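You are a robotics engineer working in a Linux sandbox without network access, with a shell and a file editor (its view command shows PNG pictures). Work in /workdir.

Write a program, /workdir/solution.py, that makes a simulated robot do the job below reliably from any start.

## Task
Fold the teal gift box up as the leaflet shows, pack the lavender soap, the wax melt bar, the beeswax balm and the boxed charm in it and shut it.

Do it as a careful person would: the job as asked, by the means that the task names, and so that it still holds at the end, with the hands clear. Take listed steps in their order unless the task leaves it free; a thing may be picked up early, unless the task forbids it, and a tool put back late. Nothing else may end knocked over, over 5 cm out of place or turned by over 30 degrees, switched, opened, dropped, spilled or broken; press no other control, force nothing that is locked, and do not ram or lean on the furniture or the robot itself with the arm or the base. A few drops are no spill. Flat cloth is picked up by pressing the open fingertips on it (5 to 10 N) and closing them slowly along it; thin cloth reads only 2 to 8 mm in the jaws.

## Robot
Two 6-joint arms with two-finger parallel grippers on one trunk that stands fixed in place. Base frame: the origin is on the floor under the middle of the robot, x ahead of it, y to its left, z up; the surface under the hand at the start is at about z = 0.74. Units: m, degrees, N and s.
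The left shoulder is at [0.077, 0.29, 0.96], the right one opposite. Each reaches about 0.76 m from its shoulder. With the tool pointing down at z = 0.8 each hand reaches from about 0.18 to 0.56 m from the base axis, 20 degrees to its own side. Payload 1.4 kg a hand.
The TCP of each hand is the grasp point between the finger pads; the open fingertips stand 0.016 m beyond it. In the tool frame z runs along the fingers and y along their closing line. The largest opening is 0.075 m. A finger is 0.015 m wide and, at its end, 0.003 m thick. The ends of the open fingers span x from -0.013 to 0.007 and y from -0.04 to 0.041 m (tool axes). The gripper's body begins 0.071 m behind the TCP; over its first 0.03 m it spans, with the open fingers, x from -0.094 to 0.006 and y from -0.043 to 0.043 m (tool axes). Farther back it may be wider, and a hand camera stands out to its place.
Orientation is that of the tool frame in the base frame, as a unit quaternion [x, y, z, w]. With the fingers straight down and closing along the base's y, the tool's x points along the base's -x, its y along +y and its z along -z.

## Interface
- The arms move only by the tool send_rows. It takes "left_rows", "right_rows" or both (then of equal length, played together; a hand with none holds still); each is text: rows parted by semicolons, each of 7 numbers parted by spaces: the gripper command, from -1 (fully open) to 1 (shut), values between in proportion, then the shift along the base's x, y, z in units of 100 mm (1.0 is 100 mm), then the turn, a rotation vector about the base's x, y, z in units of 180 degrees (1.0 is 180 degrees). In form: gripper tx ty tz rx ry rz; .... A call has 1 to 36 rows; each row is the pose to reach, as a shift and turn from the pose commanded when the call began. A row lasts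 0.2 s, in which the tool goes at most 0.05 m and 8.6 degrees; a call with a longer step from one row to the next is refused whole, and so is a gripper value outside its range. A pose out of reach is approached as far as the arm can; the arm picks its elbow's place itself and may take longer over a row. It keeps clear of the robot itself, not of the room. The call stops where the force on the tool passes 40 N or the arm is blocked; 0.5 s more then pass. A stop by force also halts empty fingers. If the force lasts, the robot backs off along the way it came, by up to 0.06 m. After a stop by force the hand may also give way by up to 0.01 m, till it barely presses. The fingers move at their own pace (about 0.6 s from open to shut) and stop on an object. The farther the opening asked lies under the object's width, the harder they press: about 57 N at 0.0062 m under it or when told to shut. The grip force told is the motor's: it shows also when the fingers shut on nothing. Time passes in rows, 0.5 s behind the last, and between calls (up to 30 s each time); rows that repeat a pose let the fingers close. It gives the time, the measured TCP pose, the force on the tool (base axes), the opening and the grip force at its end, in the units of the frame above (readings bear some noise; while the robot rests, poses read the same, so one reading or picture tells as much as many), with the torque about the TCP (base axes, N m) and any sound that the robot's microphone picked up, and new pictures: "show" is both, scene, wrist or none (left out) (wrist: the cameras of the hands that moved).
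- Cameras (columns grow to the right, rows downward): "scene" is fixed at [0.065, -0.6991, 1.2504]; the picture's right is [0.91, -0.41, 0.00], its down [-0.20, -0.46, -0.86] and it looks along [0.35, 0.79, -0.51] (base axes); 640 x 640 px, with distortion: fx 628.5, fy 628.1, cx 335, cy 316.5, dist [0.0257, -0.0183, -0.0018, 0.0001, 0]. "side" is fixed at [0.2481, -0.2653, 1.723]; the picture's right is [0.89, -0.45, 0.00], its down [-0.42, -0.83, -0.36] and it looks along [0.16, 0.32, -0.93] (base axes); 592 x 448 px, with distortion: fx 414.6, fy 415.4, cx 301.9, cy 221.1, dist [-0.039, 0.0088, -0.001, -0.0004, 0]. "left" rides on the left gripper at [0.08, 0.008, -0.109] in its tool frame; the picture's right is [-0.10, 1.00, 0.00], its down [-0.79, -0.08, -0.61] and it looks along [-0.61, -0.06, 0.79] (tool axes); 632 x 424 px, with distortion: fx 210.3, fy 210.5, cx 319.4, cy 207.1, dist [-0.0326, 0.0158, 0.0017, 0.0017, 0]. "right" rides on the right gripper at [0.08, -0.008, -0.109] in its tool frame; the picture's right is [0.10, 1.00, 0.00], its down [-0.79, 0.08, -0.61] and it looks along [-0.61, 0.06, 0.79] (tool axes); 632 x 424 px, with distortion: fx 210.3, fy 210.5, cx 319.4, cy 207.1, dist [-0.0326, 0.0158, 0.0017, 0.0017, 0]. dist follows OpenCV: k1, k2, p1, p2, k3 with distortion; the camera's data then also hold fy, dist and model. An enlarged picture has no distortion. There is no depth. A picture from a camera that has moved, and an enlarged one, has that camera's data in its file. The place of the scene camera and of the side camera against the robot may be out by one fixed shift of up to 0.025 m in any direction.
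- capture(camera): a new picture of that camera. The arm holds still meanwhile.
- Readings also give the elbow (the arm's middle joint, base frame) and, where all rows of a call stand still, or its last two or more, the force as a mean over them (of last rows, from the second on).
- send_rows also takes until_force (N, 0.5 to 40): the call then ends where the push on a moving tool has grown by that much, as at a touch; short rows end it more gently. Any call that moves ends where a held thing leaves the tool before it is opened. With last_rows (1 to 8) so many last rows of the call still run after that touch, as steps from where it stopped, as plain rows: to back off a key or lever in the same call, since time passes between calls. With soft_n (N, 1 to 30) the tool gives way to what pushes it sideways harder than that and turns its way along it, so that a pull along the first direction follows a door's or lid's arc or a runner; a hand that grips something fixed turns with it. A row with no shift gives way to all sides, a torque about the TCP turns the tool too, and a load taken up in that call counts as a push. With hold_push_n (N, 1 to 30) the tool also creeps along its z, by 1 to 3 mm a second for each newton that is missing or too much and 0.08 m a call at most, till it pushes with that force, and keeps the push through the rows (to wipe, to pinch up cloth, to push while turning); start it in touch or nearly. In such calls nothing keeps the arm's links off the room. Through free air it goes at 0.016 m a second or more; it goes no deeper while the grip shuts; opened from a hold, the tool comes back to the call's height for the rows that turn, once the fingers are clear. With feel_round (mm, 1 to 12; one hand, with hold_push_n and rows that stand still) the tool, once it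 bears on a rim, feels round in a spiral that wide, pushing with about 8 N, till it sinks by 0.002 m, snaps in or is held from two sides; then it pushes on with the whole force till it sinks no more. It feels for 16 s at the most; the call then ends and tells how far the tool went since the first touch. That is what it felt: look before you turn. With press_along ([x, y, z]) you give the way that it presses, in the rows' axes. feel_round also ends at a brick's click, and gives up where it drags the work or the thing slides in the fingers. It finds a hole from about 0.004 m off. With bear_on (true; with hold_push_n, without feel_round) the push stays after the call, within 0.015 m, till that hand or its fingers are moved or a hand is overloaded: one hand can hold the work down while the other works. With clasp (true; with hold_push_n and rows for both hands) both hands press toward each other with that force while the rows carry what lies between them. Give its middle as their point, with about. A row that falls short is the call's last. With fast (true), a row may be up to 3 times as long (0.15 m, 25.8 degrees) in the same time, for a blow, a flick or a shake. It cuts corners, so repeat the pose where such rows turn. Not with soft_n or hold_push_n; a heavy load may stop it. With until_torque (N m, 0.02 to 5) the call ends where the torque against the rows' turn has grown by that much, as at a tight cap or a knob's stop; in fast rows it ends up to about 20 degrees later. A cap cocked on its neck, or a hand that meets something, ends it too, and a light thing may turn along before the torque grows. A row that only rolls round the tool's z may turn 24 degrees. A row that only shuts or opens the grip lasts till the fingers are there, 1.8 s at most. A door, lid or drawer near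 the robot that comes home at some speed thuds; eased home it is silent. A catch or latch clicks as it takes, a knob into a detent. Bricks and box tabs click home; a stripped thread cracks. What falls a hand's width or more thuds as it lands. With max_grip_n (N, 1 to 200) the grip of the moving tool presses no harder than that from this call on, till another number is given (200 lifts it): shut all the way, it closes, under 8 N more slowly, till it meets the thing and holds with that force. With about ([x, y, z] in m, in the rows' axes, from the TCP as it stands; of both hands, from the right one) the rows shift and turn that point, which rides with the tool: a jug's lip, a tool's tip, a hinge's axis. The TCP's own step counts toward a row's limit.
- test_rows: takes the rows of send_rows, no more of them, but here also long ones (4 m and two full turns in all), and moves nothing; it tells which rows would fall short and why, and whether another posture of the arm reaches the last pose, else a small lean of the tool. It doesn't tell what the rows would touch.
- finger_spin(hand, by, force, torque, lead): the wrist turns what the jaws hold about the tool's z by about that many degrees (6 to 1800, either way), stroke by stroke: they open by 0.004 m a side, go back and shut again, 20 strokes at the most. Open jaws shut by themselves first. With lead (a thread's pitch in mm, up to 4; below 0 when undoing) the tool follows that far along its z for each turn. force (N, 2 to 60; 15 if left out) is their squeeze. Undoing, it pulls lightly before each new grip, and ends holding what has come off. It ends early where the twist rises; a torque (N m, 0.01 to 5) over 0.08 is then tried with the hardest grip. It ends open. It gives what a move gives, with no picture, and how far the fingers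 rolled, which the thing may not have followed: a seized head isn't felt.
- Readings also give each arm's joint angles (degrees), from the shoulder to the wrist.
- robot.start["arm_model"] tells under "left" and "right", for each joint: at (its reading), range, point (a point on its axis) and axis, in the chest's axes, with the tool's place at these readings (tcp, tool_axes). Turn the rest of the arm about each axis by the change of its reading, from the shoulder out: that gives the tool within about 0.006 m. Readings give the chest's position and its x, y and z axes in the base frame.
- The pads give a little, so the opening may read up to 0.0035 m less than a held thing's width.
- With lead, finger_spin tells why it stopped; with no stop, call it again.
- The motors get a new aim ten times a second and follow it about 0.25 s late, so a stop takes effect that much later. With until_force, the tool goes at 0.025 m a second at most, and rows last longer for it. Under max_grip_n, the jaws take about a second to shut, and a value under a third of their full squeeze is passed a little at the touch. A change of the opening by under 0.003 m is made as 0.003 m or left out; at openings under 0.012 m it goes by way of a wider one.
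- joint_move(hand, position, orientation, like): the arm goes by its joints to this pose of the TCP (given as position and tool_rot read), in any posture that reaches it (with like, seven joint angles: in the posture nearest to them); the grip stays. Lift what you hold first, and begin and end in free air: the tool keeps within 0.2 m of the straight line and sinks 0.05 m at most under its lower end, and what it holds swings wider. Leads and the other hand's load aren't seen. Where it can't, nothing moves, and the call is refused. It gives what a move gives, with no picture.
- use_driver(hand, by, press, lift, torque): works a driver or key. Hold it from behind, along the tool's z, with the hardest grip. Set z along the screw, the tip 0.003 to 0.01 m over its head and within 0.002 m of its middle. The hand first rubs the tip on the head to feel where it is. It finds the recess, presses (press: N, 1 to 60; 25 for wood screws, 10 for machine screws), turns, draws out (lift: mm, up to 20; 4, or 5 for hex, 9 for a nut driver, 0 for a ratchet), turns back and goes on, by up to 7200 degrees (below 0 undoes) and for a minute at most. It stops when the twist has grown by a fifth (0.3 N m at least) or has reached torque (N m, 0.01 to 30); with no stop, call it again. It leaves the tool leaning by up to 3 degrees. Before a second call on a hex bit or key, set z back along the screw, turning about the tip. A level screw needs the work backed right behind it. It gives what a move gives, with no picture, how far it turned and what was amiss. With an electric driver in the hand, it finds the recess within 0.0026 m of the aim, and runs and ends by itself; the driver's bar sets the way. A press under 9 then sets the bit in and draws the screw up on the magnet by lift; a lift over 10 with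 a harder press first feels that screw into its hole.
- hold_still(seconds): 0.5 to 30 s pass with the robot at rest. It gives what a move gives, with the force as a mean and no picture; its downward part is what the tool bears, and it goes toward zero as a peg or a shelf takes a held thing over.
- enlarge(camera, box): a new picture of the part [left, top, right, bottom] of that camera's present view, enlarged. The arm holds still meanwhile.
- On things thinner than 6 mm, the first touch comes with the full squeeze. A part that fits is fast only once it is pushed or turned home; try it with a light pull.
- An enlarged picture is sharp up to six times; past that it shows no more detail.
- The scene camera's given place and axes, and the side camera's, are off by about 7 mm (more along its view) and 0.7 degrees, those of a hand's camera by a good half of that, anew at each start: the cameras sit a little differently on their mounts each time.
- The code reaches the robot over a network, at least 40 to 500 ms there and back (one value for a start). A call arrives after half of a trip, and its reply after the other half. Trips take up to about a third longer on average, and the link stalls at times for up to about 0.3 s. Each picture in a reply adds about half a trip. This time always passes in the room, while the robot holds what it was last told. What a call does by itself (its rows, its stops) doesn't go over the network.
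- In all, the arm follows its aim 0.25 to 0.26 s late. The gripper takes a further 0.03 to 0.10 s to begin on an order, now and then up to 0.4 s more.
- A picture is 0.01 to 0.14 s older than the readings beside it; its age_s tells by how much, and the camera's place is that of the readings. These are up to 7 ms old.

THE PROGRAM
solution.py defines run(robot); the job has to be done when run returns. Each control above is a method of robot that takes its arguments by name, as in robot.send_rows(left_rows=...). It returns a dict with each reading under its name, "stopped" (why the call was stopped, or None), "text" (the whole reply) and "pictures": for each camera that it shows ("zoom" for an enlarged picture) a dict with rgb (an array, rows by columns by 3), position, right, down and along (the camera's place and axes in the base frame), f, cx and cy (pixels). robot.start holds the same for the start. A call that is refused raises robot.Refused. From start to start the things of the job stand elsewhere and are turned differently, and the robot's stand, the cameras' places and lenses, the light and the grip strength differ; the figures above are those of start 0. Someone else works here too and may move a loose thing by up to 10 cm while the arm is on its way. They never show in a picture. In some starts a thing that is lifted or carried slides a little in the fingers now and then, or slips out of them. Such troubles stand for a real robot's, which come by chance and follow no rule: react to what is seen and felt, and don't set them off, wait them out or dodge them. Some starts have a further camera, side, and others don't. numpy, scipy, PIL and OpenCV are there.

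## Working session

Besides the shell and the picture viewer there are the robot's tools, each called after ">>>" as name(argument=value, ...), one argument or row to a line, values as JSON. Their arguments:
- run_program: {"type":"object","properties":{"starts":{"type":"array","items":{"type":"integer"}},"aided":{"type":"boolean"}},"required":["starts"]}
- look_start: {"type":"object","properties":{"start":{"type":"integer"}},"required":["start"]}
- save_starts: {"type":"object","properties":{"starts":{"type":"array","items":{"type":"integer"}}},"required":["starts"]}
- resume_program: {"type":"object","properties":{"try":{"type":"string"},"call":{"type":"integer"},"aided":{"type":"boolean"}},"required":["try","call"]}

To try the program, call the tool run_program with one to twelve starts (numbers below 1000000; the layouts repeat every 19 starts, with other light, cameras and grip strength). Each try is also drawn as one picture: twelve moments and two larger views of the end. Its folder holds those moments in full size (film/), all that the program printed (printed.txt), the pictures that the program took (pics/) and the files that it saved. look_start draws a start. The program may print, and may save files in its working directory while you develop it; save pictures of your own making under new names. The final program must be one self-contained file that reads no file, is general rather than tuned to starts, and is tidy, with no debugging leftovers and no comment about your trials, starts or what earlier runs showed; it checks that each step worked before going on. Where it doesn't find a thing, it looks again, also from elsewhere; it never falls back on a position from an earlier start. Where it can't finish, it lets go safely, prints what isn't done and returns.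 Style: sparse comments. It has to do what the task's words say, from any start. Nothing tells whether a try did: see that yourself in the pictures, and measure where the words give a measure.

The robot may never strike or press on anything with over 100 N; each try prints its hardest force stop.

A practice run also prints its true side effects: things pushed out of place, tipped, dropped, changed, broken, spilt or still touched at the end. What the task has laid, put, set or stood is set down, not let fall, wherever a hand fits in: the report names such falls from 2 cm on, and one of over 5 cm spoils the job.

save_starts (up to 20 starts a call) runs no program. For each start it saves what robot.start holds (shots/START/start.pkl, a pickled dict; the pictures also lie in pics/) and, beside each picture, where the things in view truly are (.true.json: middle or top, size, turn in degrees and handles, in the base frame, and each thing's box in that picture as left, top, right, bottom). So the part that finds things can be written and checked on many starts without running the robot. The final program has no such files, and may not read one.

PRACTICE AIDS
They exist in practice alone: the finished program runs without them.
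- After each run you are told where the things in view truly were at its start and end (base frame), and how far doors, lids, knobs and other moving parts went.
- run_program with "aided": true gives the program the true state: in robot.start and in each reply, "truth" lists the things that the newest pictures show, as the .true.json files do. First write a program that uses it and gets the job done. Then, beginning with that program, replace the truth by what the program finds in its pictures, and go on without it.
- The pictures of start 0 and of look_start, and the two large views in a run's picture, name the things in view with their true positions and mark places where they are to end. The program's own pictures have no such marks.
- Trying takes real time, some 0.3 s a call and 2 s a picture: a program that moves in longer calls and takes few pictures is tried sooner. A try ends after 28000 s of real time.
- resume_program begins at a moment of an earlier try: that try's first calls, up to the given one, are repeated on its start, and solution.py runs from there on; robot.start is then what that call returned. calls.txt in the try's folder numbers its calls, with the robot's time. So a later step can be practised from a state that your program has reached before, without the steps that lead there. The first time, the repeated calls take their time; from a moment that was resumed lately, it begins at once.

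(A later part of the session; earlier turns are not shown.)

```bash
cd /workdir/dev; cat p9_job.py
```

```text
# Places of the box: with the lid away from the robot, the same but nearer, and with the lid to its right.
LENGTHWISE = frame([0.375, 0, TABLE])
NEARER = frame([0.335, 0, TABLE])
CROSSWISE = frame([0.38, 0.025, TABLE], rz(-90))
RAISED, ANY = range(0, 120, 3), range(-60, 120, 3)


def survey(rig):
    """Finds the blank, and learns each arm's errors by looking at it from several postures."""
    for hand in SIDES:
        rig.travel(hand, post(hand, 0.31, 0.14, 0.95))
    rig.trim_cameras()
    rig.find_box()
    for hand in SIDES:
        rig.look(rig.view(hand))
    rig.move({hand: [rest_aim(hand)] for hand in SIDES})
    for hand, sign in SIGN.items():
        flip, seen = np.array([1, sign, 1]), 0
        middle = np.clip(rig.box.at(40, 0) * flip, [0.36, 0, 0], [0.43, 0.1, 1])
        for shift, yaw, lean in (([-0.03, 0.12, 0.08], 0, [0, 40, 0]), ([0.1, 0.06, 0.1], -20, [-25, 0, 0]),
                                 ([-0.02, 0.03, 0.1], -70, [0, 0, 0]), ([0, 0.1, 0.1], 50, [0, 0, 0])):
            aim = tool_at(frame((middle + shift) * flip, attitude(yaw * sign, lean * flip)))
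            if rig.joints(hand, [aim]):
                rig.travel(hand, aim, hold=3)
                seen += rig.look(rig.view(hand)) is not None
        rig.travel(hand, rest_aim(hand))
        rig.say('surveyed', hand, seen, (rig.arms[hand].mount - rig.arms[hand].told_mount)[:3, 3] * 1000, rig.arms[hand].shift * 1000)
        if seen < 2:
            raise Trouble(f'the {hand} hand does not see the box')


def centred(box):
    return frame([0.375 if box.way(X)[0] > -0.2 else 0.41, 0, TABLE], box.pose[:3, :3])


def make_room(rig):
    """Sets aside the items that lie where the box is to be folded and turned, as far as they can be got at yet."""
    places = rig.box.pose, centred(rig.box), LENGTHWISE, NEARER, CROSSWISE
    boxes = [box for start, goal in zip(places, places[1:]) for box in slide_path(Box(start), goal, 1)]
    for name in ITEMS:
        for _ in range(5):
            plan = clearance(rig, name, rig.things[name][:3, 3], boxes) < 0.07 and plan_aside(rig, name, boxes)
            if not plan:
                break
            shift_item(rig, name, plan)


def clear_table(rig):
    search(rig, ITEMS)
    make_room(rig)


def ready_blank(rig):
    """Slides the flat blank to the middle and turns it roughly lengthwise, either way round."""
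    for _ in range(10):
        skew, goal = heading(rig.box.way(X)), centred(rig.box)
        if np.linalg.norm(gap(rig.box.pose, goal)[:3]) > 0.045:
            plan = best(blank_draws(rig, 55, goal), 'slide the blank')
        elif 32 < abs(skew) < 145:
            plan = plan_turn(rig, np.clip(15 * np.sign(skew) - skew, -40, 40))
        else:
            return
        rig.say('slide', plan.hand, round(plan.score, 2), plan.stroke.touch, gap(rig.box.pose, plan.stroke.goal))
        slide_blank(rig, plan)
        rig.say('  missed by', gap(rig.box.pose, plan.stroke.goal) * [1000, 1000, 0, 0, 0, 57])
        make_room(rig)
    raise Trouble('the blank does not slide into place')


def bring(rig, goal, slack=0.015):
    for _ in range(6):
        miss = gap(rig.box.pose, goal)
        if np.linalg.norm(miss[:3]) < slack and abs(miss[5]) < 5.3 * slack:
            return
        plan = plan_haul(rig, rig.box, goal)
        rig.say('haul', plan.hand, plan.stroke.name, round(plan.score, 2))
        drag(rig, plan.hand, plan.stroke)
    raise Trouble('the box does not slide into place')


def aimed(rig, work, unsure=None):
    recheck(rig, work.hand, unsure)
    return type(work.stroke)(rig.box, *work.stroke.recipe)


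def begin(rig, work, pin):
    """Pins the card, and fits the stroke to where the working hand then sees it."""
    press(rig, pin)
    rig.travel(work.hand, work.stroke.keys()[0], hold=2)
    return aimed(rig, work)


def confirm(rig, hand, name, least, angles=RAISED):
    recheck(rig, hand, {name: angles})
    if rig.box.angles[name] < least:
        raise Trouble(f'the {name} has not stayed folded')


def pry_up(rig, name, spots):
    work, pin = plan_pinned(rig, Pry, name, 28, spots)
    rig.plans('pry ' + name, work, pin)
    lift_edge(rig, work.hand, begin(rig, work, pin))
    rig.box = rig.box.bent({name: 12})
    confirm(rig, work.hand, name, 6, range(0, 30, 2))
    let_up(rig, pin)


def fold_flat(rig, name, top, spots, seconds, follow=None):
    """Overfolds a panel that lies on the table, so that it stays up; the spots to hold go from near to far."""
    if rig.box.angles[name] < 14:
        pry_up(rig, name, spots[2:])
    work, pin = plan_pinned(rig, Flip, name, top, spots[:3])
    rig.plans(name, work, pin)
    turn_over(rig, work.hand, begin(rig, work, pin), seconds)
    rig.box = rig.box.bent({name: SET * top} | (follow or {}))
    let_up(rig, pin)
    confirm(rig, work.hand, name, top / 2)


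def fold_side(rig, side):
    if rig.box.angles[f'{side} side'] < 78:
        spots = [(x, -SIGN[side] * y) for x, y in ((0, 25), (0, 45), (0, 55), (-45, 55), (105, 65))]
        fold_flat(rig, f'{side} side', 156, spots, 8, {f'{side} {end} ear': SPLAYED for end in ('front', 'back')})


def ease(rig, side):
    try:
        return min(plan_fold(rig, kind, f'{side} side', top).score for kind, top in ((Pry, 28), (Flip, 156)))
    except Trouble:
        return -9


def fold_sides(rig):
    """The side that is easier to reach goes up first, and is the handle to turn the box by."""
    if all(rig.box.angles[f'{side} side'] < 70 for side in SIDES):
        ready_blank(rig)
        fold_side(rig, max(SIDES, key=lambda side: ease(rig, side) + rig.box.angles[f'{side} side'] / 10))
    bring(rig, LENGTHWISE)
    for side in SIDES:
        fold_side(rig, side)


def fold_ear(rig, side, end, top, least):
    name = f'{side} {end} ear'
    for _ in range(3):
        bring(rig, LENGTHWISE)
        work = plan_tuck(rig, side, name, top + ramp(least - rig.box.angles[name], [0, 15, 30], [6, 16, 0]))
        spots = [rig.box.at(25 if end == 'front' else -25, -SIGN[side] * 35, 3), rig.box.at(150, -SIGN[side] * 40, 3)]
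        pin = plan_pin(rig, work, spots, 14)
        rig.plans(name, work, pin)
        swing_in(rig, side, begin(rig, work, pin), 3)
        rig.box = rig.box.bent({name: 0.72 * top})
        let_up(rig, pin)
        recheck(rig, side, {name: ANY})
        if rig.box.angles[name] >= least:
            return
    raise Trouble(f'the {name} has not stayed folded')


def fold_ears(rig):
    """A back ear that sticks out blocks the back wall; a front ear that points inward blocks the inner wall."""
    for side, (end, top, least) in itertools.product(SIDES, (('back', 125, 80), ('front', 105, 68))):
        if rig.box.angles[f'{side} {end} ear'] < least:
            fold_ear(rig, side, end, top, least)


def fold_wings(rig):
    for side in SIDES:
        if rig.box.angles[f'{side} lid wing'] < 84:
            bring(rig, NEARER)
            spots = [(x, -SIGN[side] * y) for x, y in ((195, 5), (195, 20), (195, 35), (195, 68), (130, 68))]
            fold_flat(rig, f'{side} lid wing', 168, spots, 4)


def crease_front(rig):
    """One hand lifts the box by a side wall, so that the other can get under the front and bend it up."""
    work = plan_fold(rig, Roll, 'front wall', 90)
    hand, holder = work.hand, other(work.hand)
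    haul = plan_haul(rig, rig.box, rig.box.pose, [holder]).stroke
    rig.travel(hand, rest_aim(hand))
    take_wall(rig, holder, haul)
    rig.travel(hand, work.stroke.keys()[0], hold=2)
    roll = aimed(rig, work)
    roll.crease += 0.055 * rig.box.way(PANELS[haul.name].out)
    rig.move({hand: [roll.place(-0.115, 0.02, 40), roll.place(-0.115, 0.008, 40)]}, step=0.02)
    rig.move({holder: [haul.aim(rig.box, up=0.03)]}, step=0.015)
    rig.move({hand: [roll.place(-0.087, 0.008, 40)]}, step=0.01)
    rig.move({holder: [haul.aim(rig.box), haul.aim(rig.box, weight=6)]}, step=0.015)
    rig.move({hand: [roll.lead(angle) for angle in range(10, 61, 10)]}, step=0.01, hold=10)
    rig.move({hand: [roll.lead(30), roll.place(-0.115, 0.03, 40), roll.keys()[0]]})
    rig.box = rig.box.bent({'front wall': 22})
    leave_wall(rig, holder, haul)
    confirm(rig, hand, 'front wall', 12, range(0, 60, 2))


def fold_front(rig):
    if rig.box.angles['front wall'] < 76:
        rig.clicks = 0
    if rig.clicks < 2:
        bring(rig, CROSSWISE)
        if rig.box.angles['front wall'] < 12:
            crease_front(rig)
        work, pin = plan_pinned(rig, Roll, 'front wall', 90, [(30, y) for y in (0, 40, -40)])
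        rig.plans('front', work, pin)
        roll = begin(rig, work, pin)
        roll_over(rig, work.hand, roll)
        rig.box = rig.box.bent(LOCKED)
        rig.move({pin.hand: [pin.stroke.aim(0, 13)]})
        click_home(rig, work.hand, roll)
        let_up(rig, pin)
        confirm(rig, work.hand, 'front wall', 76, range(30, 93, 3))
    rig.box = rig.box.bent(LOCKED)


def fold_flap(rig):
    if rig.box.angles['lid flap'] < 50:
        bring(rig, CROSSWISE)
        fold_flat(rig, 'lid flap', 105, [(195, 0), (180, 30), (180, -30), (30, 0), (0, 0)], 3)


def raise_back(rig):
    """Lifts the lid by a wing until the back crease takes a set, then leads the back wall upright."""
    if rig.box.angles['back wall'] > 32:
        return
    bring(rig, CROSSWISE)
    boxes = [rig.box.bent({'back wall': angle, 'lid': 0.12 * angle}) for angle in np.linspace(0, 48, 7)]
    work = plan_swing(rig, 102)
    hand = work.hand
    lift = best([rated(rig, hand, Haul(boxes, f'{side} lid wing', 0.025, finger, lean * rig.box.way(X)), np.empty((0, 4)))
                 for side in SIDES for finger in (-1, 1) for lean in (0, 10, 20)], 'lift the lid')
    both = lift._replace(balls=np.r_[lift.balls, work.balls], ordered=np.r_[lift.ordered, work.ordered])
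    pin = plan_pin(rig, both, [rig.box.at(x, 0, 3) for x in (0, -20)], 14)
    rig.plans('back', work, pin)
    press(rig, pin)
    if rig.box.angles['back wall'] < 8:
        take_wall(rig, hand, lift.stroke, 10)
        rig.move({hand: [lift.stroke.aim(box) for box in boxes[1:]]}, step=0.02, hold=12)
        rig.move({hand: [lift.stroke.aim(box) for box in boxes[5:1:-1]]}, step=0.02)
        rig.box = rig.box.bent(boxes[2].angles)
        leave_wall(rig, hand, lift.stroke)
    swing = Swing(rig.box, *work.stroke.recipe)
    lead_lid(rig, hand, swing, swing.top, hold=10)
    rig.move({hand: [swing.lead(angle) for angle in (85, 70, 55, 40)] + [swing.before(40)]}, step=0.02)
    rig.box = rig.box.bent({'back wall': 43, 'lid': 1})
    rig.travel(hand, rest_aim(hand))
    let_up(rig, pin)
    confirm(rig, pin.hand, 'back wall', 32, range(0, 90, 2))


def pack(rig):
    """An item that has slipped into the box is taken once more and set in its place, if the fingers fit round it."""
    for name in ITEMS:
        for _ in range(6):
            inside = in_box(rig, name)
            if inside and name in rig.seated:
                break
            plan = plan_packing(rig, name) or not inside and plan_aside(rig, name, [rig.box])
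            if not plan:
                break
            shift_item(rig, name, plan, True)
    search(rig, ITEMS, [('left', over_box(rig))])
    if not all(in_box(rig, name) for name in ITEMS):
        raise Trouble('not everything lies in the box')


def lower_lid(rig, work):
    """One hand holds the box by its front while the other brings the lid over; together they tuck the flap in."""
    front, back = work.hand, other(work.hand)
    rig.travel(back, rest_aim(back))
    rig.travel(front, work.stroke.guard(0, 0.08), hold=2)
    nudge = aimed(rig, work)
    rig.move({front: [nudge.guard(0.003, 0.056)]}, step=0.015)
    rig.settle(front)
    rig.move({front: [nudge.guard(0.004, 0.048), nudge.guard(0.005, 0.048, 9)]}, step=0.005, hold=2)
    swing = plan_swing(rig, 180, [back]).stroke
    rig.say('shut', front, work.score, nudge.recipe, swing.recipe)
    lead_lid(rig, back, swing, 115)
    rig.box = rig.box.bent({'back wall': 50, 'lid': 30})
    rig.move({back: [swing.lead(angle, 1.5) for angle in (125, 135, 140, 143, 146)]}, step=0.012)
    rig.move({front: [nudge.guard(*place, opening=0.016) for place in ((0.005, 0.05), (0, 0.058), (-0.035, 0.06))]},
             step=0.015)
    rig.move({front: [nudge.keys()[0]]}, step=0.015)
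    rig.move({back: [swing.lead(angle, 2) for angle in (151, 156, swing.AJAR)]}, step=0.008, hold=2)
    tuck_flap(rig, front, nudge, back, swing)
    rig.box = rig.box.bent(SHUT)
    rig.move({front: [nudge.guard(-0.02, 0.1), nudge.flush(0.05)]}, step=0.02)
    rig.settle(front)
    rig.move({front: [nudge.flush(0), nudge.flush(0, 9)], back: [swing.lead(178, brace=1.5)] * 2}, step=0.006, hold=8)
    rig.move({front: [nudge.flush(0), nudge.flush(0.06)], back: [swing.lead(178), swing.lead(178, back=0.06)]}, step=0.015)


def press_lid(rig, work):
    """For a lid whose flap is already in."""
    make_way(rig, work)
    rig.travel(work.hand, work.stroke.flush(0.05), hold=2)
    rig.settle(work.hand)
    rig.move({work.hand: [work.stroke.flush(0), work.stroke.flush(0, 9)]}, step=0.006, hold=8)
    rig.move({work.hand: [work.stroke.flush(0), work.stroke.flush(0.06)]}, step=0.015)


def shut_lid(rig):
    if rig.box.slope() < 165:
        bring(rig, CROSSWISE, 0.028)
        lower_lid(rig, plan_fold(rig, Nudge, 'front wall', 108))
    else:
        press_lid(rig, plan_fold(rig, Nudge, 'front wall', 108))
    for hand in SIDES:
        rig.travel(hand, rest_aim(hand), hold=10)
    study(rig, LID)
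    if rig.box.slope() < 173.5:
        raise Trouble('the lid has sprung open')


def let_go(rig):
    """Opens the fingers, draws each hand back the way it points and takes it to its place of rest."""
    for hand, arm in sorted(rig.arms.items(), key=lambda entry: -entry[1].push[2]):
        with suppress(Trouble):
            if arm.adrift:
                rig.resync(hand)
            if arm.opening > arm.width + MM:
                rig.grip(hand, min(arm.opening + 0.015, OPEN))
            if rig.tip(hand)[2] < TABLE + 0.12:
                rig.rise(hand, 0.07, along_fingers=True)
    for hand in SIDES * 2:
        with suppress(Trouble):
            rig.travel(hand, rest_aim(hand))
            rig.resync(hand)


def roughed_out(views, box, folds):
    """The place of the box and the angles of these folds, as far as its silhouettes tell them."""
    for _ in range(2):
        for name in folds:
            linked = {fold: [box.angles[fold], *folds[fold][::3]] for fold in (PANELS[name].parent, name) if fold in folds}
            box = likeliest(views, box, linked, outline_merit)
        box = locate(views, box, 0.16, 40)
    return box


def study(rig, folds):
    """Looks at the box from afar and then from nearer, to find it again and the angles of these folds."""
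    views = []
    for hand, place in itertools.product(SIDES, ((0.27, 0.18, 1.0, 0, 35), (0.42, 0.3, 0.89, -60, 50))):
        go_over(rig, hand, post(hand, *place, opening=0))
        views.append(rig.view(hand))
    rig.box = roughed_out(views, rig.box, folds)
    rig.disturb(0.02)
    fits = [rig.look(view, folds) for view in views]
    for hand in SIDES:
        aim = post(hand, 0.35, 0.08, 0.91, -30, 25, 0)
        if any(fits) and any(rig.room(hand, q, 0, rig.obstacles()).min() > 0.04 for q in rig.joints(hand, [aim]) or ()):
            go_over(rig, hand, aim)
            fits.append(rig.look(rig.view(hand), folds))
        rig.travel(hand, rest_aim(hand))
    views = [fit.view for fit in fits if fit]
    if not views:
        raise Trouble('the box is lost from sight')
    for name, angles in [*folds.items()] * 2:
        rig.box = likeliest(views, rig.box, {name: [rig.box.angles[name], *angles]})
    for view in views:
        rig.look(view)
    rig.say('studied', len(views), ' '.join('%s=%.0f/%.0f' % (short(k), rig.box.angles[k], rig.truth.get(k, {}).get('now', -99)) for k in folds))


def both(name, angles):
    return {f'{side} {name}': angles for side in SIDES}


LID = {'back wall': range(0, 96, 3), 'lid': range(0, 102, 3), 'lid flap': range(-21, 105, 3)}
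# What each step is called, and the folds that it may have changed if it breaks off.
STEPS = (('find the blank', survey, {}),
         ('make room', clear_table, {}),
         ('fold the sides', fold_sides, both('side', RAISED) | both('front ear', (0, -20, SPLAYED))
          | both('back ear', (0, -20, SPLAYED))),
         ('fold the ears', fold_ears, both('front ear', ANY) | both('back ear', ANY)),
         ('fold the wings', fold_wings, both('lid wing', RAISED)),
         ('lock the front', fold_front, dict.fromkeys(('front wall', 'wall top', 'inner wall'), range(0, 105, 3))),
         ('fold the flap', fold_flap, {'lid flap': RAISED}),
         ('raise the back', raise_back, LID),
         ('pack the items', pack, {}),
         ('shut the lid', shut_lid, LID))


def persist(rig, action, folds, tries=8):
    """Tries a step until it has worked; after each mishap the hands let go and look afresh."""
    for attempt in range(tries):
        rig.whim = attempt > 1
        try:
            if attempt and rig.box:
                study(rig, folds)
            action(rig)
            return True
        except Trouble as trouble:
            print(f'Mishap: {trouble}')
            rig.note('mishap')
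            let_go(rig)
    return False


def run(robot):
    rig = Watcher(robot)
    for number, (_, action, folds) in enumerate(STEPS):
        if not persist(rig, action, folds):
            print('Not done:', ', '.join(step[0] for step in STEPS[number:]))
            return
```

```bash
cd /workdir/dev; cat p5_rig.py; cat x_dev.py
```

```text
OPEN = 0.075
Aim = namedtuple('Aim', 'pose opening force')


class Trouble(Exception):
    pass


def other(hand):
    return SIDES[hand == 'left']


def heading(v):
    return np.degrees(np.arctan2(v[1], v[0]))


def attitude(yaw, lean=(0, 0, 0)):
    """Fingers down with their wide edge toward yaw; then the hand leans over by the vector lean (degrees)."""
    return turn(np.radians(np.cross(Z, lean))) @ rz(yaw) @ DOWN


def fingertip(R, opening, finger):
    """The lowest point of a rounded fingertip, in tool axes."""
    down = unit([-R[2, 0], 0, max(-R[2, 2], 0.2)])
    return np.array([0.0005 + 0.003 * np.clip(down[0] / 0.14, -1, 1), finger * (opening / 2 + 0.0005), 0.0135]) \
        + 0.0025 * down


def tip_at(point, R, opening=0.0, finger=0, force=(0, 0, 0)):
    return Aim(frame(point - R @ fingertip(R, opening, finger), R), opening, np.array(force, float))


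def tip_of(aim, finger=0):
    return carry(aim.pose, fingertip(aim.pose[:3, :3], aim.opening, finger))


def tool_at(pose, opening=OPEN, force=(0, 0, 0)):
    return Aim(pose, opening, np.array(force, float))


class Rig:
    """Moves the two arms, with feed-forward for their friction and for the push that is asked for."""

    def __init__(self, robot):
        self.robot = robot
        self.arms = {hand: Arm(hand, robot.start) for hand in SIDES}
        self.box = None
        self.things = {}
        self.seated = set()
        self.clicks = 0
        # With some whim, a stroke that keeps failing gives way to another good one.
        self.whim, self.chance = 0, np.random.default_rng(0)

    def call(self, name, **arguments):
        try:
            reply = getattr(self.robot, name)(**arguments)
        except self.robot.Refused as refusal:
            raise Trouble(refusal) from None
        self.clicks += str(reply.get('heard', '')).count('click')
        if 'left_position' in reply:
            for arm in self.arms.values():
                arm.read(reply)
        self.note_call(name, reply)
        # Card that the fingers only guide may come free of them; the robot stops for that, too.
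        harmless = name == 'send_rows' and not any(arm.laden for arm in self.arms.values())
        if reply['stopped'] and not (harmless and 'left the tool' in reply['stopped']):
            for arm in self.arms.values():
                arm.slacken()
            raise Trouble(reply['stopped'])
        return reply

    def send(self, steps, **options):
        """Plays, for each hand, a list of (joint order, opening)."""
        rows = {hand: [] for hand in steps}
        last = {hand: self.arms[hand].order for hand in steps}
        for step in zip(*steps.values()):
            gaps = [gap(self.arms[hand].fk(last[hand]), self.arms[hand].fk(q)) for hand, (q, _) in zip(steps, step)]
            parts = 1 + int(max(max(np.linalg.norm(d[:3]) / 0.045, np.linalg.norm(d[3:]) / 0.14) for d in gaps))
            for hand, (q, opening) in zip(steps, step):
                rows[hand] += [(between, opening) for between in np.linspace(last[hand], q, parts + 1)[1:]]
                last[hand] = q
        for first in range(0, len(next(iter(rows.values()))), 36):
            texts = {hand + '_rows': self.arms[hand].rows(rows[hand][first:first + 36]) for hand in rows}
            reply = self.call('send_rows', **texts, **options)
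            if reply['stopped']:
                return self.go_on(rows, first + int(re.search(r'row (\d+)', reply['stopped'])[1]) - 1, options)
            for hand in rows:
                self.check_reach(hand, reply['text'])

    def go_on(self, rows, done, options):
        """Plays what is left of the rows after a stop, which has set both hands' commands to where they are."""
        count = len(next(iter(rows.values())))
        rest = {hand: rows.get(hand, [(arm.order, arm.width)] * count)[min(done, count - 1):]
                for hand, arm in self.arms.items()}
        for arm in self.arms.values():
            arm.order, arm.sent = arm.q, arm.fk(arm.q)
        self.send(rest, **options)

    def check_reach(self, hand, text):
        """Falling short by no more than friction does anyway is let pass."""
        arm, remark = self.arms[hand], re.search(f'{hand} hand out of reach.*', text)
        if remark:
            arm.adrift = True
            misses = np.array(re.findall(r'short by ([\d.]+) m and ([\d.]+) deg', remark[0]), float)
            if not len(misses) or (misses > [0.004, 3.5]).any():
                arm.balked.append(arm.order)
                raise Trouble(f'the {hand} hand fell short')

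    def resync(self, hand):
        """Rows are relative, so after one that fell short the command is set afresh."""
        arm = self.arms[hand]
        like = np.insert(np.degrees(arm.order), 2, 0.0)
        arm.adrift = False
        self.call('joint_move', hand=hand, position=arm.sent[:3, 3].tolist(),
                  orientation=Rotation.from_matrix(arm.sent[:3, :3]).as_quat().tolist(), like=like.tolist())

    def move(self, paths, step=0.03, hold=0):
        """Takes each hand in straight lines through its aims."""
        last = {hand: self.arms[hand].aim() for hand in paths}
        fine = {hand: [] for hand in paths}
        for aims in zip(*paths.values()):
            gaps = [gap(last[hand].pose, aim.pose) for hand, aim in zip(paths, aims)]
            parts = max(max(np.linalg.norm(d[:3]) / step, np.linalg.norm(d[3:]) / 0.1,
                            np.linalg.norm(aim.force - last[hand].force) / 3 - 0.99, 0.1)
                        for hand, d, aim in zip(paths, gaps, aims))
            for hand, d, aim in zip(paths, gaps, aims):
                a, last[hand] = last[hand], aim
                fine[hand] += [Aim(nudged(a.pose, d * s), a.opening + s * (aim.opening - a.opening),
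                                   a.force + s * (aim.force - a.force))
                               for s in np.linspace(0, 1, 1 + int(np.ceil(parts)))[1:]]
        joints = {hand: self.joints(hand, fine[hand], self.arms[hand].goal) for hand in paths}
        if None in joints.values():
            raise Trouble('a hand cannot reach there')
        steps = {hand: [self.arms[hand].head_for(q, aim.opening, aim.force) for q, aim in zip(joints[hand], fine[hand])]
                 for hand in paths}
        self.send({hand: rows + rows[-1:] * hold for hand, rows in steps.items()})

    def settle(self, hand, tries=2):
        """Trims away what friction leaves between the goal and the readings."""
        arm = self.arms[hand]
        for _ in range(tries):
            error = gap(arm.fk(arm.q), arm.fk(arm.goal))
            if np.linalg.norm(error[:3]) < 0.0008 and np.linalg.norm(error[3:]) < 0.02:
                return
            way = np.clip((arm.goal - arm.q) / np.radians(0.12), -1, 1)
            over = np.clip((arm.order - arm.q) * way, 0.8 * arm.FRICTION, 1.8 * arm.FRICTION)
            order = np.where(np.abs(way) < 1, arm.order + (arm.goal - arm.q) / 2, arm.goal + way * over)
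            arm.drag = np.clip((order - arm.goal) / arm.FRICTION, -1, 1)
            self.send({hand: [(order, arm.width)] * 3})

    def grip(self, hand, opening, squeeze=None):
        arm = self.arms[hand]
        arm.width, arm.laden = opening, False
        self.send({hand: [(arm.order, opening)]}, **({'max_grip_n': squeeze} if squeeze else {}))

    def seize(self, hand, squeeze):
        """Shuts the fingers on something that has to stay in them."""
        self.grip(hand, 0.0, squeeze)
        self.arms[hand].laden = True

    def rise(self, hand, height, along_fingers=False):
        """Eases off where the hand is, then lifts it."""
        arm = self.arms[hand]
        here = arm.pose()
        way = -here[:3, 2] if along_fingers else Z
        for back in (0, 0.5, 1):
            above = frame(height * (way + back * unit((arm.points[0] - here[:3, 3]) * [1, 1, 0]))) @ here
            if self.joints(hand, [tool_at(above)], arm.q):
                break
        self.move({hand: [tool_at(pose, arm.width) for pose in (here, above)]}, hold=2)

    def tip(self, hand, finger=0):
        return tip_of(tool_at(self.arms[hand].pose(), self.arms[hand].opening), finger)

    def obstacles(self, box=None, without=None):
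        box = box or self.box
        things = [[*pose[:2, 3], TABLE - 0.005, 0.035] for name, pose in self.things.items() if name != without]
        return np.vstack([np.reshape(things, (-1, 4))] + ([box.balls()] if box else []))

    def room(self, hand, q, opening, obstacles):
        """How far the arm is from the trunk, and how far from everything else."""
        balls, as_read = (body(self.arms[hand], q, opening, k) for k in (False, True))
        return np.array([min(off_trunk(balls), off_trunk(as_read)), min(off_table(balls), apart(balls, obstacles))])

    def joints(self, hand, aims, q=None):
        """Joint readings along these aims, or None if one is out of reach."""
        arm, found = self.arms[hand], []
        for aim in aims:
            q = arm.solve(aim.pose, arm.seed(aim.pose) if q is None else q)
            if q is None:
                return None
            found.append(q)
        return found

    def travel(self, hand, aim, hold=0):
        """Goes to the aim through free air, round the box and the other arm."""
        arm, partner = self.arms[hand], self.arms[other(hand)]
        arm.local = np.zeros(6)
        ends = self.joints(hand, [aim])
        if ends is None:
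            raise Trouble(f'the {hand} hand cannot reach there')
        if arm.adrift:
            self.resync(hand)
        if arm.width > aim.opening + 0.02:
            self.grip(hand, aim.opening)
        start, end = arm.goal, ends[0]
        obstacles = np.vstack([self.obstacles()] + [body(partner, partner.q, partner.opening),
                                                    body(partner, partner.order, partner.opening, True)])
        opening = max(arm.opening, aim.opening)
        need = np.min([self.room(hand, q, opening, obstacles) - 0.002 for q in (start, end)], 0, initial=0.025)

        def free(a, b):
            between = np.linspace(a, b, 3 + int(np.abs(b - a).max() / 0.06))[1:-1]
            return all((self.room(hand, q, opening, obstacles) > need).all() for q in between)

        def lifted(q, shift):
            pose = arm.pose(q)
            return arm.solve(frame(pose[:3, 3] + shift, pose[:3, :3]), q)

        out = Y * SIGN[hand]
        shifts = [0.04 * Z, 0.09 * Z, 0.06 * (Z + out), 0.1 * Z + 0.14 * out, 0.14 * Z - 0.05 * X, 0.05 * (Z + X)]
        stops = [q for q in (lifted(q, shift) for q in (start, end) for shift in shifts) if q is not None]
        stops += self.joints(hand, [rest_aim(hand)])
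        route = shortest([start, end] + stops, free)
        if route is None:
            raise Trouble(f'the {hand} hand finds no way')
        rows = [arm.head_for(q, aim.opening, np.zeros(3)) for a, b in zip(route, route[1:])
                for q in np.linspace(a, b, 2 + int(np.abs(b - a).max() / 0.13))[1:]]
        self.send({hand: rows + rows[-1:] * hold})


def post(hand, x, y, z, yaw=0, lean=0, opening=OPEN):
    """A pose, given for the left hand and mirrored for the right; the hand leans back and outward."""
    sign = SIGN[hand]
    return tool_at(frame([x, sign * y, z], attitude(sign * yaw, lean * unit([-1, sign, 0]))), opening)


def rest_aim(hand):
    return post(hand, 0.33, 0.3, 0.93)


def shortest(stops, free):
    """The shortest chain of free joint moves from stops[0] to stops[1]."""
    queue, done = [(0.0, [0])], set()
    while queue:
        cost, chain = heapq.heappop(queue)
        here = chain[-1]
        if here in done or len(chain) > 1 and not free(stops[chain[-2]], stops[here]):
            continue
        if here == 1:
            return [stops[k] for k in chain]
        done.add(here)
        for k in set(range(len(stops))) - done:
            heapq.heappush(queue, (cost + np.abs(stops[k] - stops[here]).max() + 0.05, chain + [k]))
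    return None

import pickle, time
np.set_printoptions(suppress=True, linewidth=200, precision=2)
class Dev(Watcher):
    told={}; quiet=loud=False; clicks=0
    def __init__(s,robot):
        s.cams=list(robot.start['pictures']); s.calls=0; s.log=[]; s.truth={}; s.time=0; s.views={h:[] for h in SIDES}; super().__init__(robot); s.take(robot.start)
    def take(s,r):
        if r.get('pictures'):
            for t in r.get('truth',[]): s.truth[t['name'].replace('teal gift box ','')]=t|{'call':s.calls}
    def note_call(s,name,r):
        s.calls+=1; s.time=r.get('time',s.time); s.take(r)
        s.log.append(dict(call=s.calls,name=name,r=r|{'pictures':{k:p|{'rgb':cv2.imencode('.jpg',p['rgb'],[cv2.IMWRITE_JPEG_QUALITY,90 if k in SIDES else 70])[1]} for k,p in r.get('pictures',{}).items()}},q={h:a.q.copy() for h,a in s.arms.items()},order={h:a.order.copy() for h,a in s.arms.items()},pose={h:a.pose() for h,a in s.arms.items()},mount={h:a.mount for h,a in s.arms.items()}))
        extra=[(k+': '+str(v))[:200] for k,v in r.items() if not (k in('stopped','text','time','pictures','truth') or k.startswith(('left_','right_','chest')) or 'joints allow' in k or k=='taken' or 'of its own' in k or k==r['stopped'] or k=='stops so far')]
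        if r['stopped'] or extra: print('!',s.calls,(r['stopped'] or '')[:90],extra if not r['stopped'] else '')
    def checkpoint(s,name):
        pickle.dump(s.__dict__|dict(robot=None,log=[],looks=[],box=(s.box.pose,s.box.angles),arms={h:a.__dict__ for h,a in s.arms.items()}),open(name+'.pkl','wb'))
        print('checkpoint',name,'call',s.calls,'t',s.time)
    @classmethod
    def resume(c,robot,path):
        s=c.__new__(c); s.__dict__.update(pickle.load(open('/workdir/runs/'+path,'rb'))); s.robot=robot; s.box=Box(*s.box)
        for h,d in list(s.arms.items()): s.arms[h]=Arm.__new__(Arm); s.arms[h].balked=[]; s.arms[h].laden=False; s.arms[h].__dict__.update(d)
        return s
    @classmethod
    def at(c,robot,run,call):
        k=next(k for k in pickle.load(open(f'/workdir/runs/{run}/looks.pkl','rb')) if k['call']==call)
        s=c.__new__(c); s.__dict__.update(robot=robot,calls=call,log=[],truth=k['truth'],time=0,clutter={},box=Box(*k['box']),covariance=k['cov'],arms={})
        s.__dict__.update(k.get('more',{}))
        for h,d in k['arms'].items(): s.arms[h]=Arm.__new__(Arm); s.arms[h].balked=[]; s.arms[h].laden=False; s.arms[h].__dict__.update(d)
        return s
    def save(s): pickle.dump(s.log,open('log.pkl','wb')); pickle.dump(getattr(s,'looks',[]),open('looks.pkl','wb'))
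    def true_box(s):
        b=s.truth['teal gift box']; return Box(frame([*b['centre'][:2],TABLE],rz(b['yaw']+90)),{k:t['now'] for k,t in s.truth.items() if 'now' in t})
    def note(s,*what,cam='side'):
        s.call('capture',camera=cam if cam in s.cams else 'scene'); b=s.truth['teal gift box']
        print(s.calls,*what,b['centre'],b['yaw'],b['tilt'],' '.join(short(k)+'=%d'%s.truth[k]['now'] for k in NAMES[1:] if k in s.truth and s.truth[k]['call']==s.calls and abs(s.truth[k]['now']-s.told.get(k,0))>1.5 and not s.told.update({k:s.truth[k]['now']})))
    def say(s,*w):
        if w[0]=='  sight':
            t=s.truth.get(w[1])
            if w[2]>0.3: print(s.calls,*w[:3],t and t['call']==s.calls and np.r_[(w[3][:2,3]-t['centre'][:2])*1000,wrap(heading(w[3][:3,0])-t['yaw'],180)].round())
            return
        if 'sweep' not in w[0] or s.loud: print(s.calls,*w)
    def plans(s,name,work,pin): print(name,work.hand,round(work.score,2),work.stroke.recipe[2:],'pin',round(pin.score,2),round(pin.stroke.weight),(carry(invert(s.box.pose),pin.stroke.spot)*1000).round()[:2],pin.stroke.R[:,2])
    def look(s,view,unsure=None):
        hand=view.arm.side; s.looks=getattr(s,'looks',[])
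        s.looks.append(dict(call=s.calls,hand=hand,unsure=unsure,box=(s.box.pose,s.box.angles),cov=s.covariance.copy(),arms={h:copy.deepcopy(a.__dict__) for h,a in s.arms.items()},truth=copy.deepcopy(s.truth),more=dict(things=dict(s.things),cams=s.cams)))
        fit=super().look(view,unsure); t=s.truth.get('teal gift box'); e=''
        if not fit: print(s.calls,' look',hand[0],'FAILED'); return fit
        if t and t['call']==s.calls: e=np.r_[(s.box.pose[:2,3]-t['centre'][:2])*1000,wrap(heading(s.box.pose[:3,0])-90-t['yaw'])].round().astype(int)
        tr=lambda k:'/%.0f'%s.truth[k]['now'] if k in s.truth and s.truth[k]['call']==s.calls else ''
        bad=[k for k in NAMES[1:] if k in (unsure or {}) or tr(k) and abs(s.truth[k]['now']-s.box.angles[k])>6]
        if s.quiet: return fit
        f=support(fit.view,expected_marks(fit.view,s.box))
        print(s.calls,' look',hand[0],'%d/%d'%(f.sum(),len(f)),e,' '.join('%s=%.0f%s'%(short(k),s.box.angles[k],tr(k)) for k in bad))
        return fit
short=lambda k:''.join(w[0] for w in k.split())+k[-1]
def run_steps(g,first=0,last=99,audit=False,tries=8):
    import sys,traceback
    sys.stdout=open('out.txt','w',buffering=1) if type(g.robot).__name__!='Fake' else sys.stdout
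    try:
        for _,step,folds in STEPS[first:last]:
            if not persist(g,step,folds,tries): print('GAVE UP',step.__name__); break
            g.checkpoint(step.__name__)
            if audit and folds and step is not shut_lid:
                keep=g.box.angles; g.box=g.box.bent({k:0 for k in folds}) if step is not raise_back else g.box; g.quiet=True
                try: study(g,folds)
                except Trouble as t: print('AUDIT',t); let_go(g)
                g.box=g.box.bent(keep); g.quiet=False
        if step is shut_lid: g.call('hold_still',seconds=20)
        g.told.clear(); g.note('end',cam='scene')
    except Exception: traceback.print_exc(file=sys.stdout); raise
    finally: g.save(); sys.stdout=sys.__stdout__
def rejoin(robot,path,call):
    g=Dev.resume(robot,path); g.calls=call; g.call('hold_still',seconds=0.5)
    for h,a in g.arms.items(): a.slacken(); a.width=a.opening; g.resync(h)
    return g
def pick(robot,batch,name):
    import glob
    ps=glob.glob(f'/workdir/runs/{batch}_start*/{name}.pkl')
    mine=robot.start.get('time')
    p=min(ps,key=lambda p:abs(pickle.load(open(p,'rb'))['time']-mine))
    return Dev.resume(robot,p[len('/workdir/runs/'):])
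```

```bash
cd /workdir; cat dev/l3.py; ls runs/086_start70; grep -n "raise_back" runs/086_start70/out.txt; wc -l runs/086_start70/out.txt
```

```text
exec(open('/workdir/dev/v0.py').read())
import sys
run,a,b=sys.argv[1],int(sys.argv[2]),int(sys.argv[3]); told={}
for l in pickle.load(open(f'/workdir/runs/{run}/log.pkl','rb')):
    if a<=l['call']<=b and l['r'].get('pictures'):
        T={x['name'].replace('teal gift box ',''):x for x in l['r'].get('truth',[])}
        s=' '.join('%s=%.0f'%(short(n),T[n]['now']) for n in NAMES if n in T and 'now' in T[n] and abs(T[n]['now']-told.get(n,0))>1.5 and not told.update({n:T[n]['now']}))
        if s: print(l['call'],s)
calls.txt
clear_table.pkl
film
film.png
fold_ears.pkl
fold_flap.pkl
fold_front.pkl
fold_sides.pkl
fold_wings.pkl
log.pkl
looks.pkl
out.txt
pics
printed.txt
raise_back.pkl
solution.py
survey.pkl
178:checkpoint raise_back call 520 t 1208.7
407 runs/086_start70/out.txt
```

```bash
cd /workdir; sed -n 178,300p runs/086_start70/out.txt | cut -c1-170; cat dev/lg.py; cat dev/q.py
```

```text
checkpoint raise_back call 520 t 1208.7
520 shift lavender soap left Carry 1.0 [ 0.34 -0.01  0.74]
522   sight lavender soap 0.94 [-4.  8.  1.]
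527   gripped 0.0436
530  look l 291/320 [-2 -3  0] 
530   held 0.78 8
537   sight lavender soap 0.96 [-1. -3.  0.]
537 shift wax melt bar left Draw 0.53 [0.31 0.15 0.74]
540   sight wax melt bar 0.46 [-3.  0. -1.]
542   sight wax melt bar 0.77 [-6.  4.  0.]
542 shift wax melt bar left Draw 0.53 [0.31 0.15 0.74]
545   sight wax melt bar 0.46 [-3. -1. -2.]
547   sight wax melt bar 0.77 [-6.  4.  0.]
547 shift wax melt bar left Draw 0.53 [0.31 0.15 0.74]
550   sight wax melt bar 0.43 [-2. -1.  1.]
552   sight wax melt bar 0.77 [-6.  4.  0.]
552 shift wax melt bar left Draw 0.53 [0.31 0.15 0.74]
555   sight wax melt bar 0.44 [-3. -1. -1.]
557   sight wax melt bar 0.77 [-5.  5.  0.]
557 shift wax melt bar left Draw 0.53 [0.31 0.15 0.74]
560   sight wax melt bar 0.46 [-3. -1. -2.]
562   sight wax melt bar 0.77 [-5.  4.  0.]
562 shift wax melt bar left Draw 0.53 [0.31 0.15 0.74]
565   sight wax melt bar 0.47 [-3. -1. -2.]
567   sight wax melt bar 0.77 [-6.  4.  1.]
567 shift boxed charm right Carry 1.0 [0.34 0.05 0.74]
569   sight boxed charm 0.88 [ 2. -9.  0.]
574   gripped 0.0356
577  look r 255/280 [ 1 -4  0] 
577   held 0.53 6
584   sight boxed charm 0.9 [ 3. -4. -1.]
584 shift beeswax balm right Carry 0.64 [ 0.33 -0.37  0.74]
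586   sight beeswax balm 0.81 [-1. -6. 86.]
591   gripped 0.0
Mishap: the fingers have missed an item
592 mishap [0.383, 0.021, 0.741] 179.0 0 bwl=40 lfp=59 llwg=101 rlwg=101
611  look l 405/443 [ 5 -4  0] lfp=53/59
611  look l 329/370 [ 5 -4  0] lfp=52/59
611  look r 529/559 [ 5 -4  0] 
611  look r 161/165 [ 3 -4  0] 
613  look l 379/430 [ 3 -4  0] lfp=53/59
616  look r 422/433 [ 3 -4  0] 
617  look l 405/443  
617  look l 322/369  
617  look r 530/558  
617  look r 161/166  
617  look l 379/430  
617  look r 422/433  
617 studied 6 
617 shift wax melt bar left Draw 0.53 [0.31 0.15 0.74]
620   sight wax melt bar 0.46 [-4. -1. -2.]
622   sight wax melt bar 0.77 [-6.  4.  0.]
622 shift wax melt bar left Draw 0.53 [0.31 0.15 0.74]
625   sight wax melt bar 0.43 [-3. -1. -2.]
627   sight wax melt bar 0.77 [-6.  4.  0.]
627 shift wax melt bar left Draw 0.53 [0.31 0.15 0.74]
630   sight wax melt bar 0.44 [-3. -1. -2.]
632   sight wax melt bar 0.77 [-5.  4.  0.]
632 shift wax melt bar left Draw 0.53 [0.31 0.15 0.74]
635   sight wax melt bar 0.45 [-3. -1.  0.]
637   sight wax melt bar 0.77 [-6.  4.  0.]
637 shift wax melt bar left Draw 0.53 [0.31 0.15 0.74]
640   sight wax melt bar 0.43 [-3. -1.  1.]
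642   sight wax melt bar 0.77 [-5.  5.  0.]
642 shift wax melt bar left Draw 0.53 [0.31 0.15 0.74]
645   sight wax melt bar 0.46 [-3. -1. -2.]
647   sight wax melt bar 0.77 [-6.  4.  0.]
647 shift beeswax balm right Carry 0.69 [ 0.33 -0.32  0.74]
649   sight beeswax balm 0.75 [-1. -7. 84.]
649 shift beeswax balm right Draw -0.14 [ 0.28 -0.24  0.74]
652   sight beeswax balm 0.72 [-1. -6. 84.]
659   sight beeswax balm 0.74 [-1. -7. 85.]
659 shift beeswax balm right Carry 0.26 [ 0.42 -0.01  0.74]
661   sight beeswax balm 0.8 [ 2. -6. 85.]
666   gripped 0.0464
669  look r FAILED
669   held 0.6 2
676   sight beeswax balm 0.78 [-1. -2. 25.]
678   sight lavender soap 0.94 [-6.  6.  1.]
678   sight beeswax balm 0.57 [260. 239.  26.]
678   sight boxed charm 0.72 [-6.  8. -1.]
678   sight wax melt bar 0.77 [-6.  4.  0.]
680   sight beeswax balm 0.76 [-3. -7. 26.]
Mishap: not everything lies in the box
681 mishap [0.335, 0.305, 0.741] -162.0 0 bwl=12
699  look l FAILED
699  look l FAILED
699  look r 405/409 [0 1 1] 
699  look r 414/427 [0 1 0] 
701  look l 167/177 [0 0 0] 
704  look r 514/536 [0 1 0] 
705  look r 404/409  
705  look r 412/425  
705  look l 167/177  
705  look r 513/535  
705 studied 4 
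705 shift wax melt bar left Draw 0.08 [0.22 0.08 0.74]
708   sight wax melt bar 0.85 [-3. -1.  0.]
717   sight wax melt bar 0.71 [-6.  6. -1.]
717 shift wax melt bar left Draw 0.34 [0.23 0.05 0.74]
720   sight wax melt bar 0.78 [-1. -4.  1.]
727   sight wax melt bar 0.78 [-3. -6. -0.]
727 shift wax melt bar right Draw 0.5 [ 0.25 -0.06  0.74]
732   sight wax melt bar 0.87 [-3. -5.  1.]
739   sight wax melt bar 0.86 [-1. -6.  0.]
739 shift wax melt bar left Carry 0.82 [0.36 0.35 0.74]
742   sight wax melt bar 0.78 [ -2. -10.   0.]
747   gripped 0.0356
! 749 stopped in row 6 (left hand): the held thing left the tool; the commanded pose is now the  
Mishap: stopped in row 6 (left hand): the held thing left the tool; the commanded pose is now the measured one
750 mishap [0.361, 0.225, 0.741] -159.0 0 bwl=14 ld=-2
770  look l 287/313 [2 0 0] 
770  look l 137/156 [3 2 0] 
770  look r 464/467 [3 2 0] 
770  look r 278/290 [3 2 0] 
772  look l 216/224 [2 1 0] 
775  look r 412/435 [2 2 0] 
776  look l 288/314  
776  look l 137/155  
776  look r 465/468  
776  look r 278/290  
776  look l 216/224  
776  look r 412/434  
import pickle,sys,numpy as np
np.set_printoptions(suppress=True,precision=1,linewidth=220)
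L=pickle.load(open(f'/workdir/runs/{sys.argv[1]}/log.pkl','rb')); a,b=int(sys.argv[2]),int(sys.argv[3])
for l in L:
    r=l['r']
    if a<=l['call']<=b and 'left_position' in r and l['name'] not in('capture','enlarge'):
        for h in sys.argv[4:]: print(l['call'],r['time'],h[0],l['pose'][h][:3,3]*1000,np.degrees(l['q'][h]).round(0),np.degrees(l['order'][h]-l['q'][h]),r[h+'_wrist_force'],r[h+'_opening'])
exec(open('/workdir/dev/v0.py').read())
import sys
ims=[]
for a in sys.argv[1:]:
    run,c=a.split(':')
    l=next(l for l in load(run) if l['call']==int(c))
    if not l['r'].get('pictures'): print(l['r']['text'][:900])
    for k,p in l['r'].get('pictures',{}).items(): ims.append(p['rgb'])
if ims: sheet(ims,2)
```

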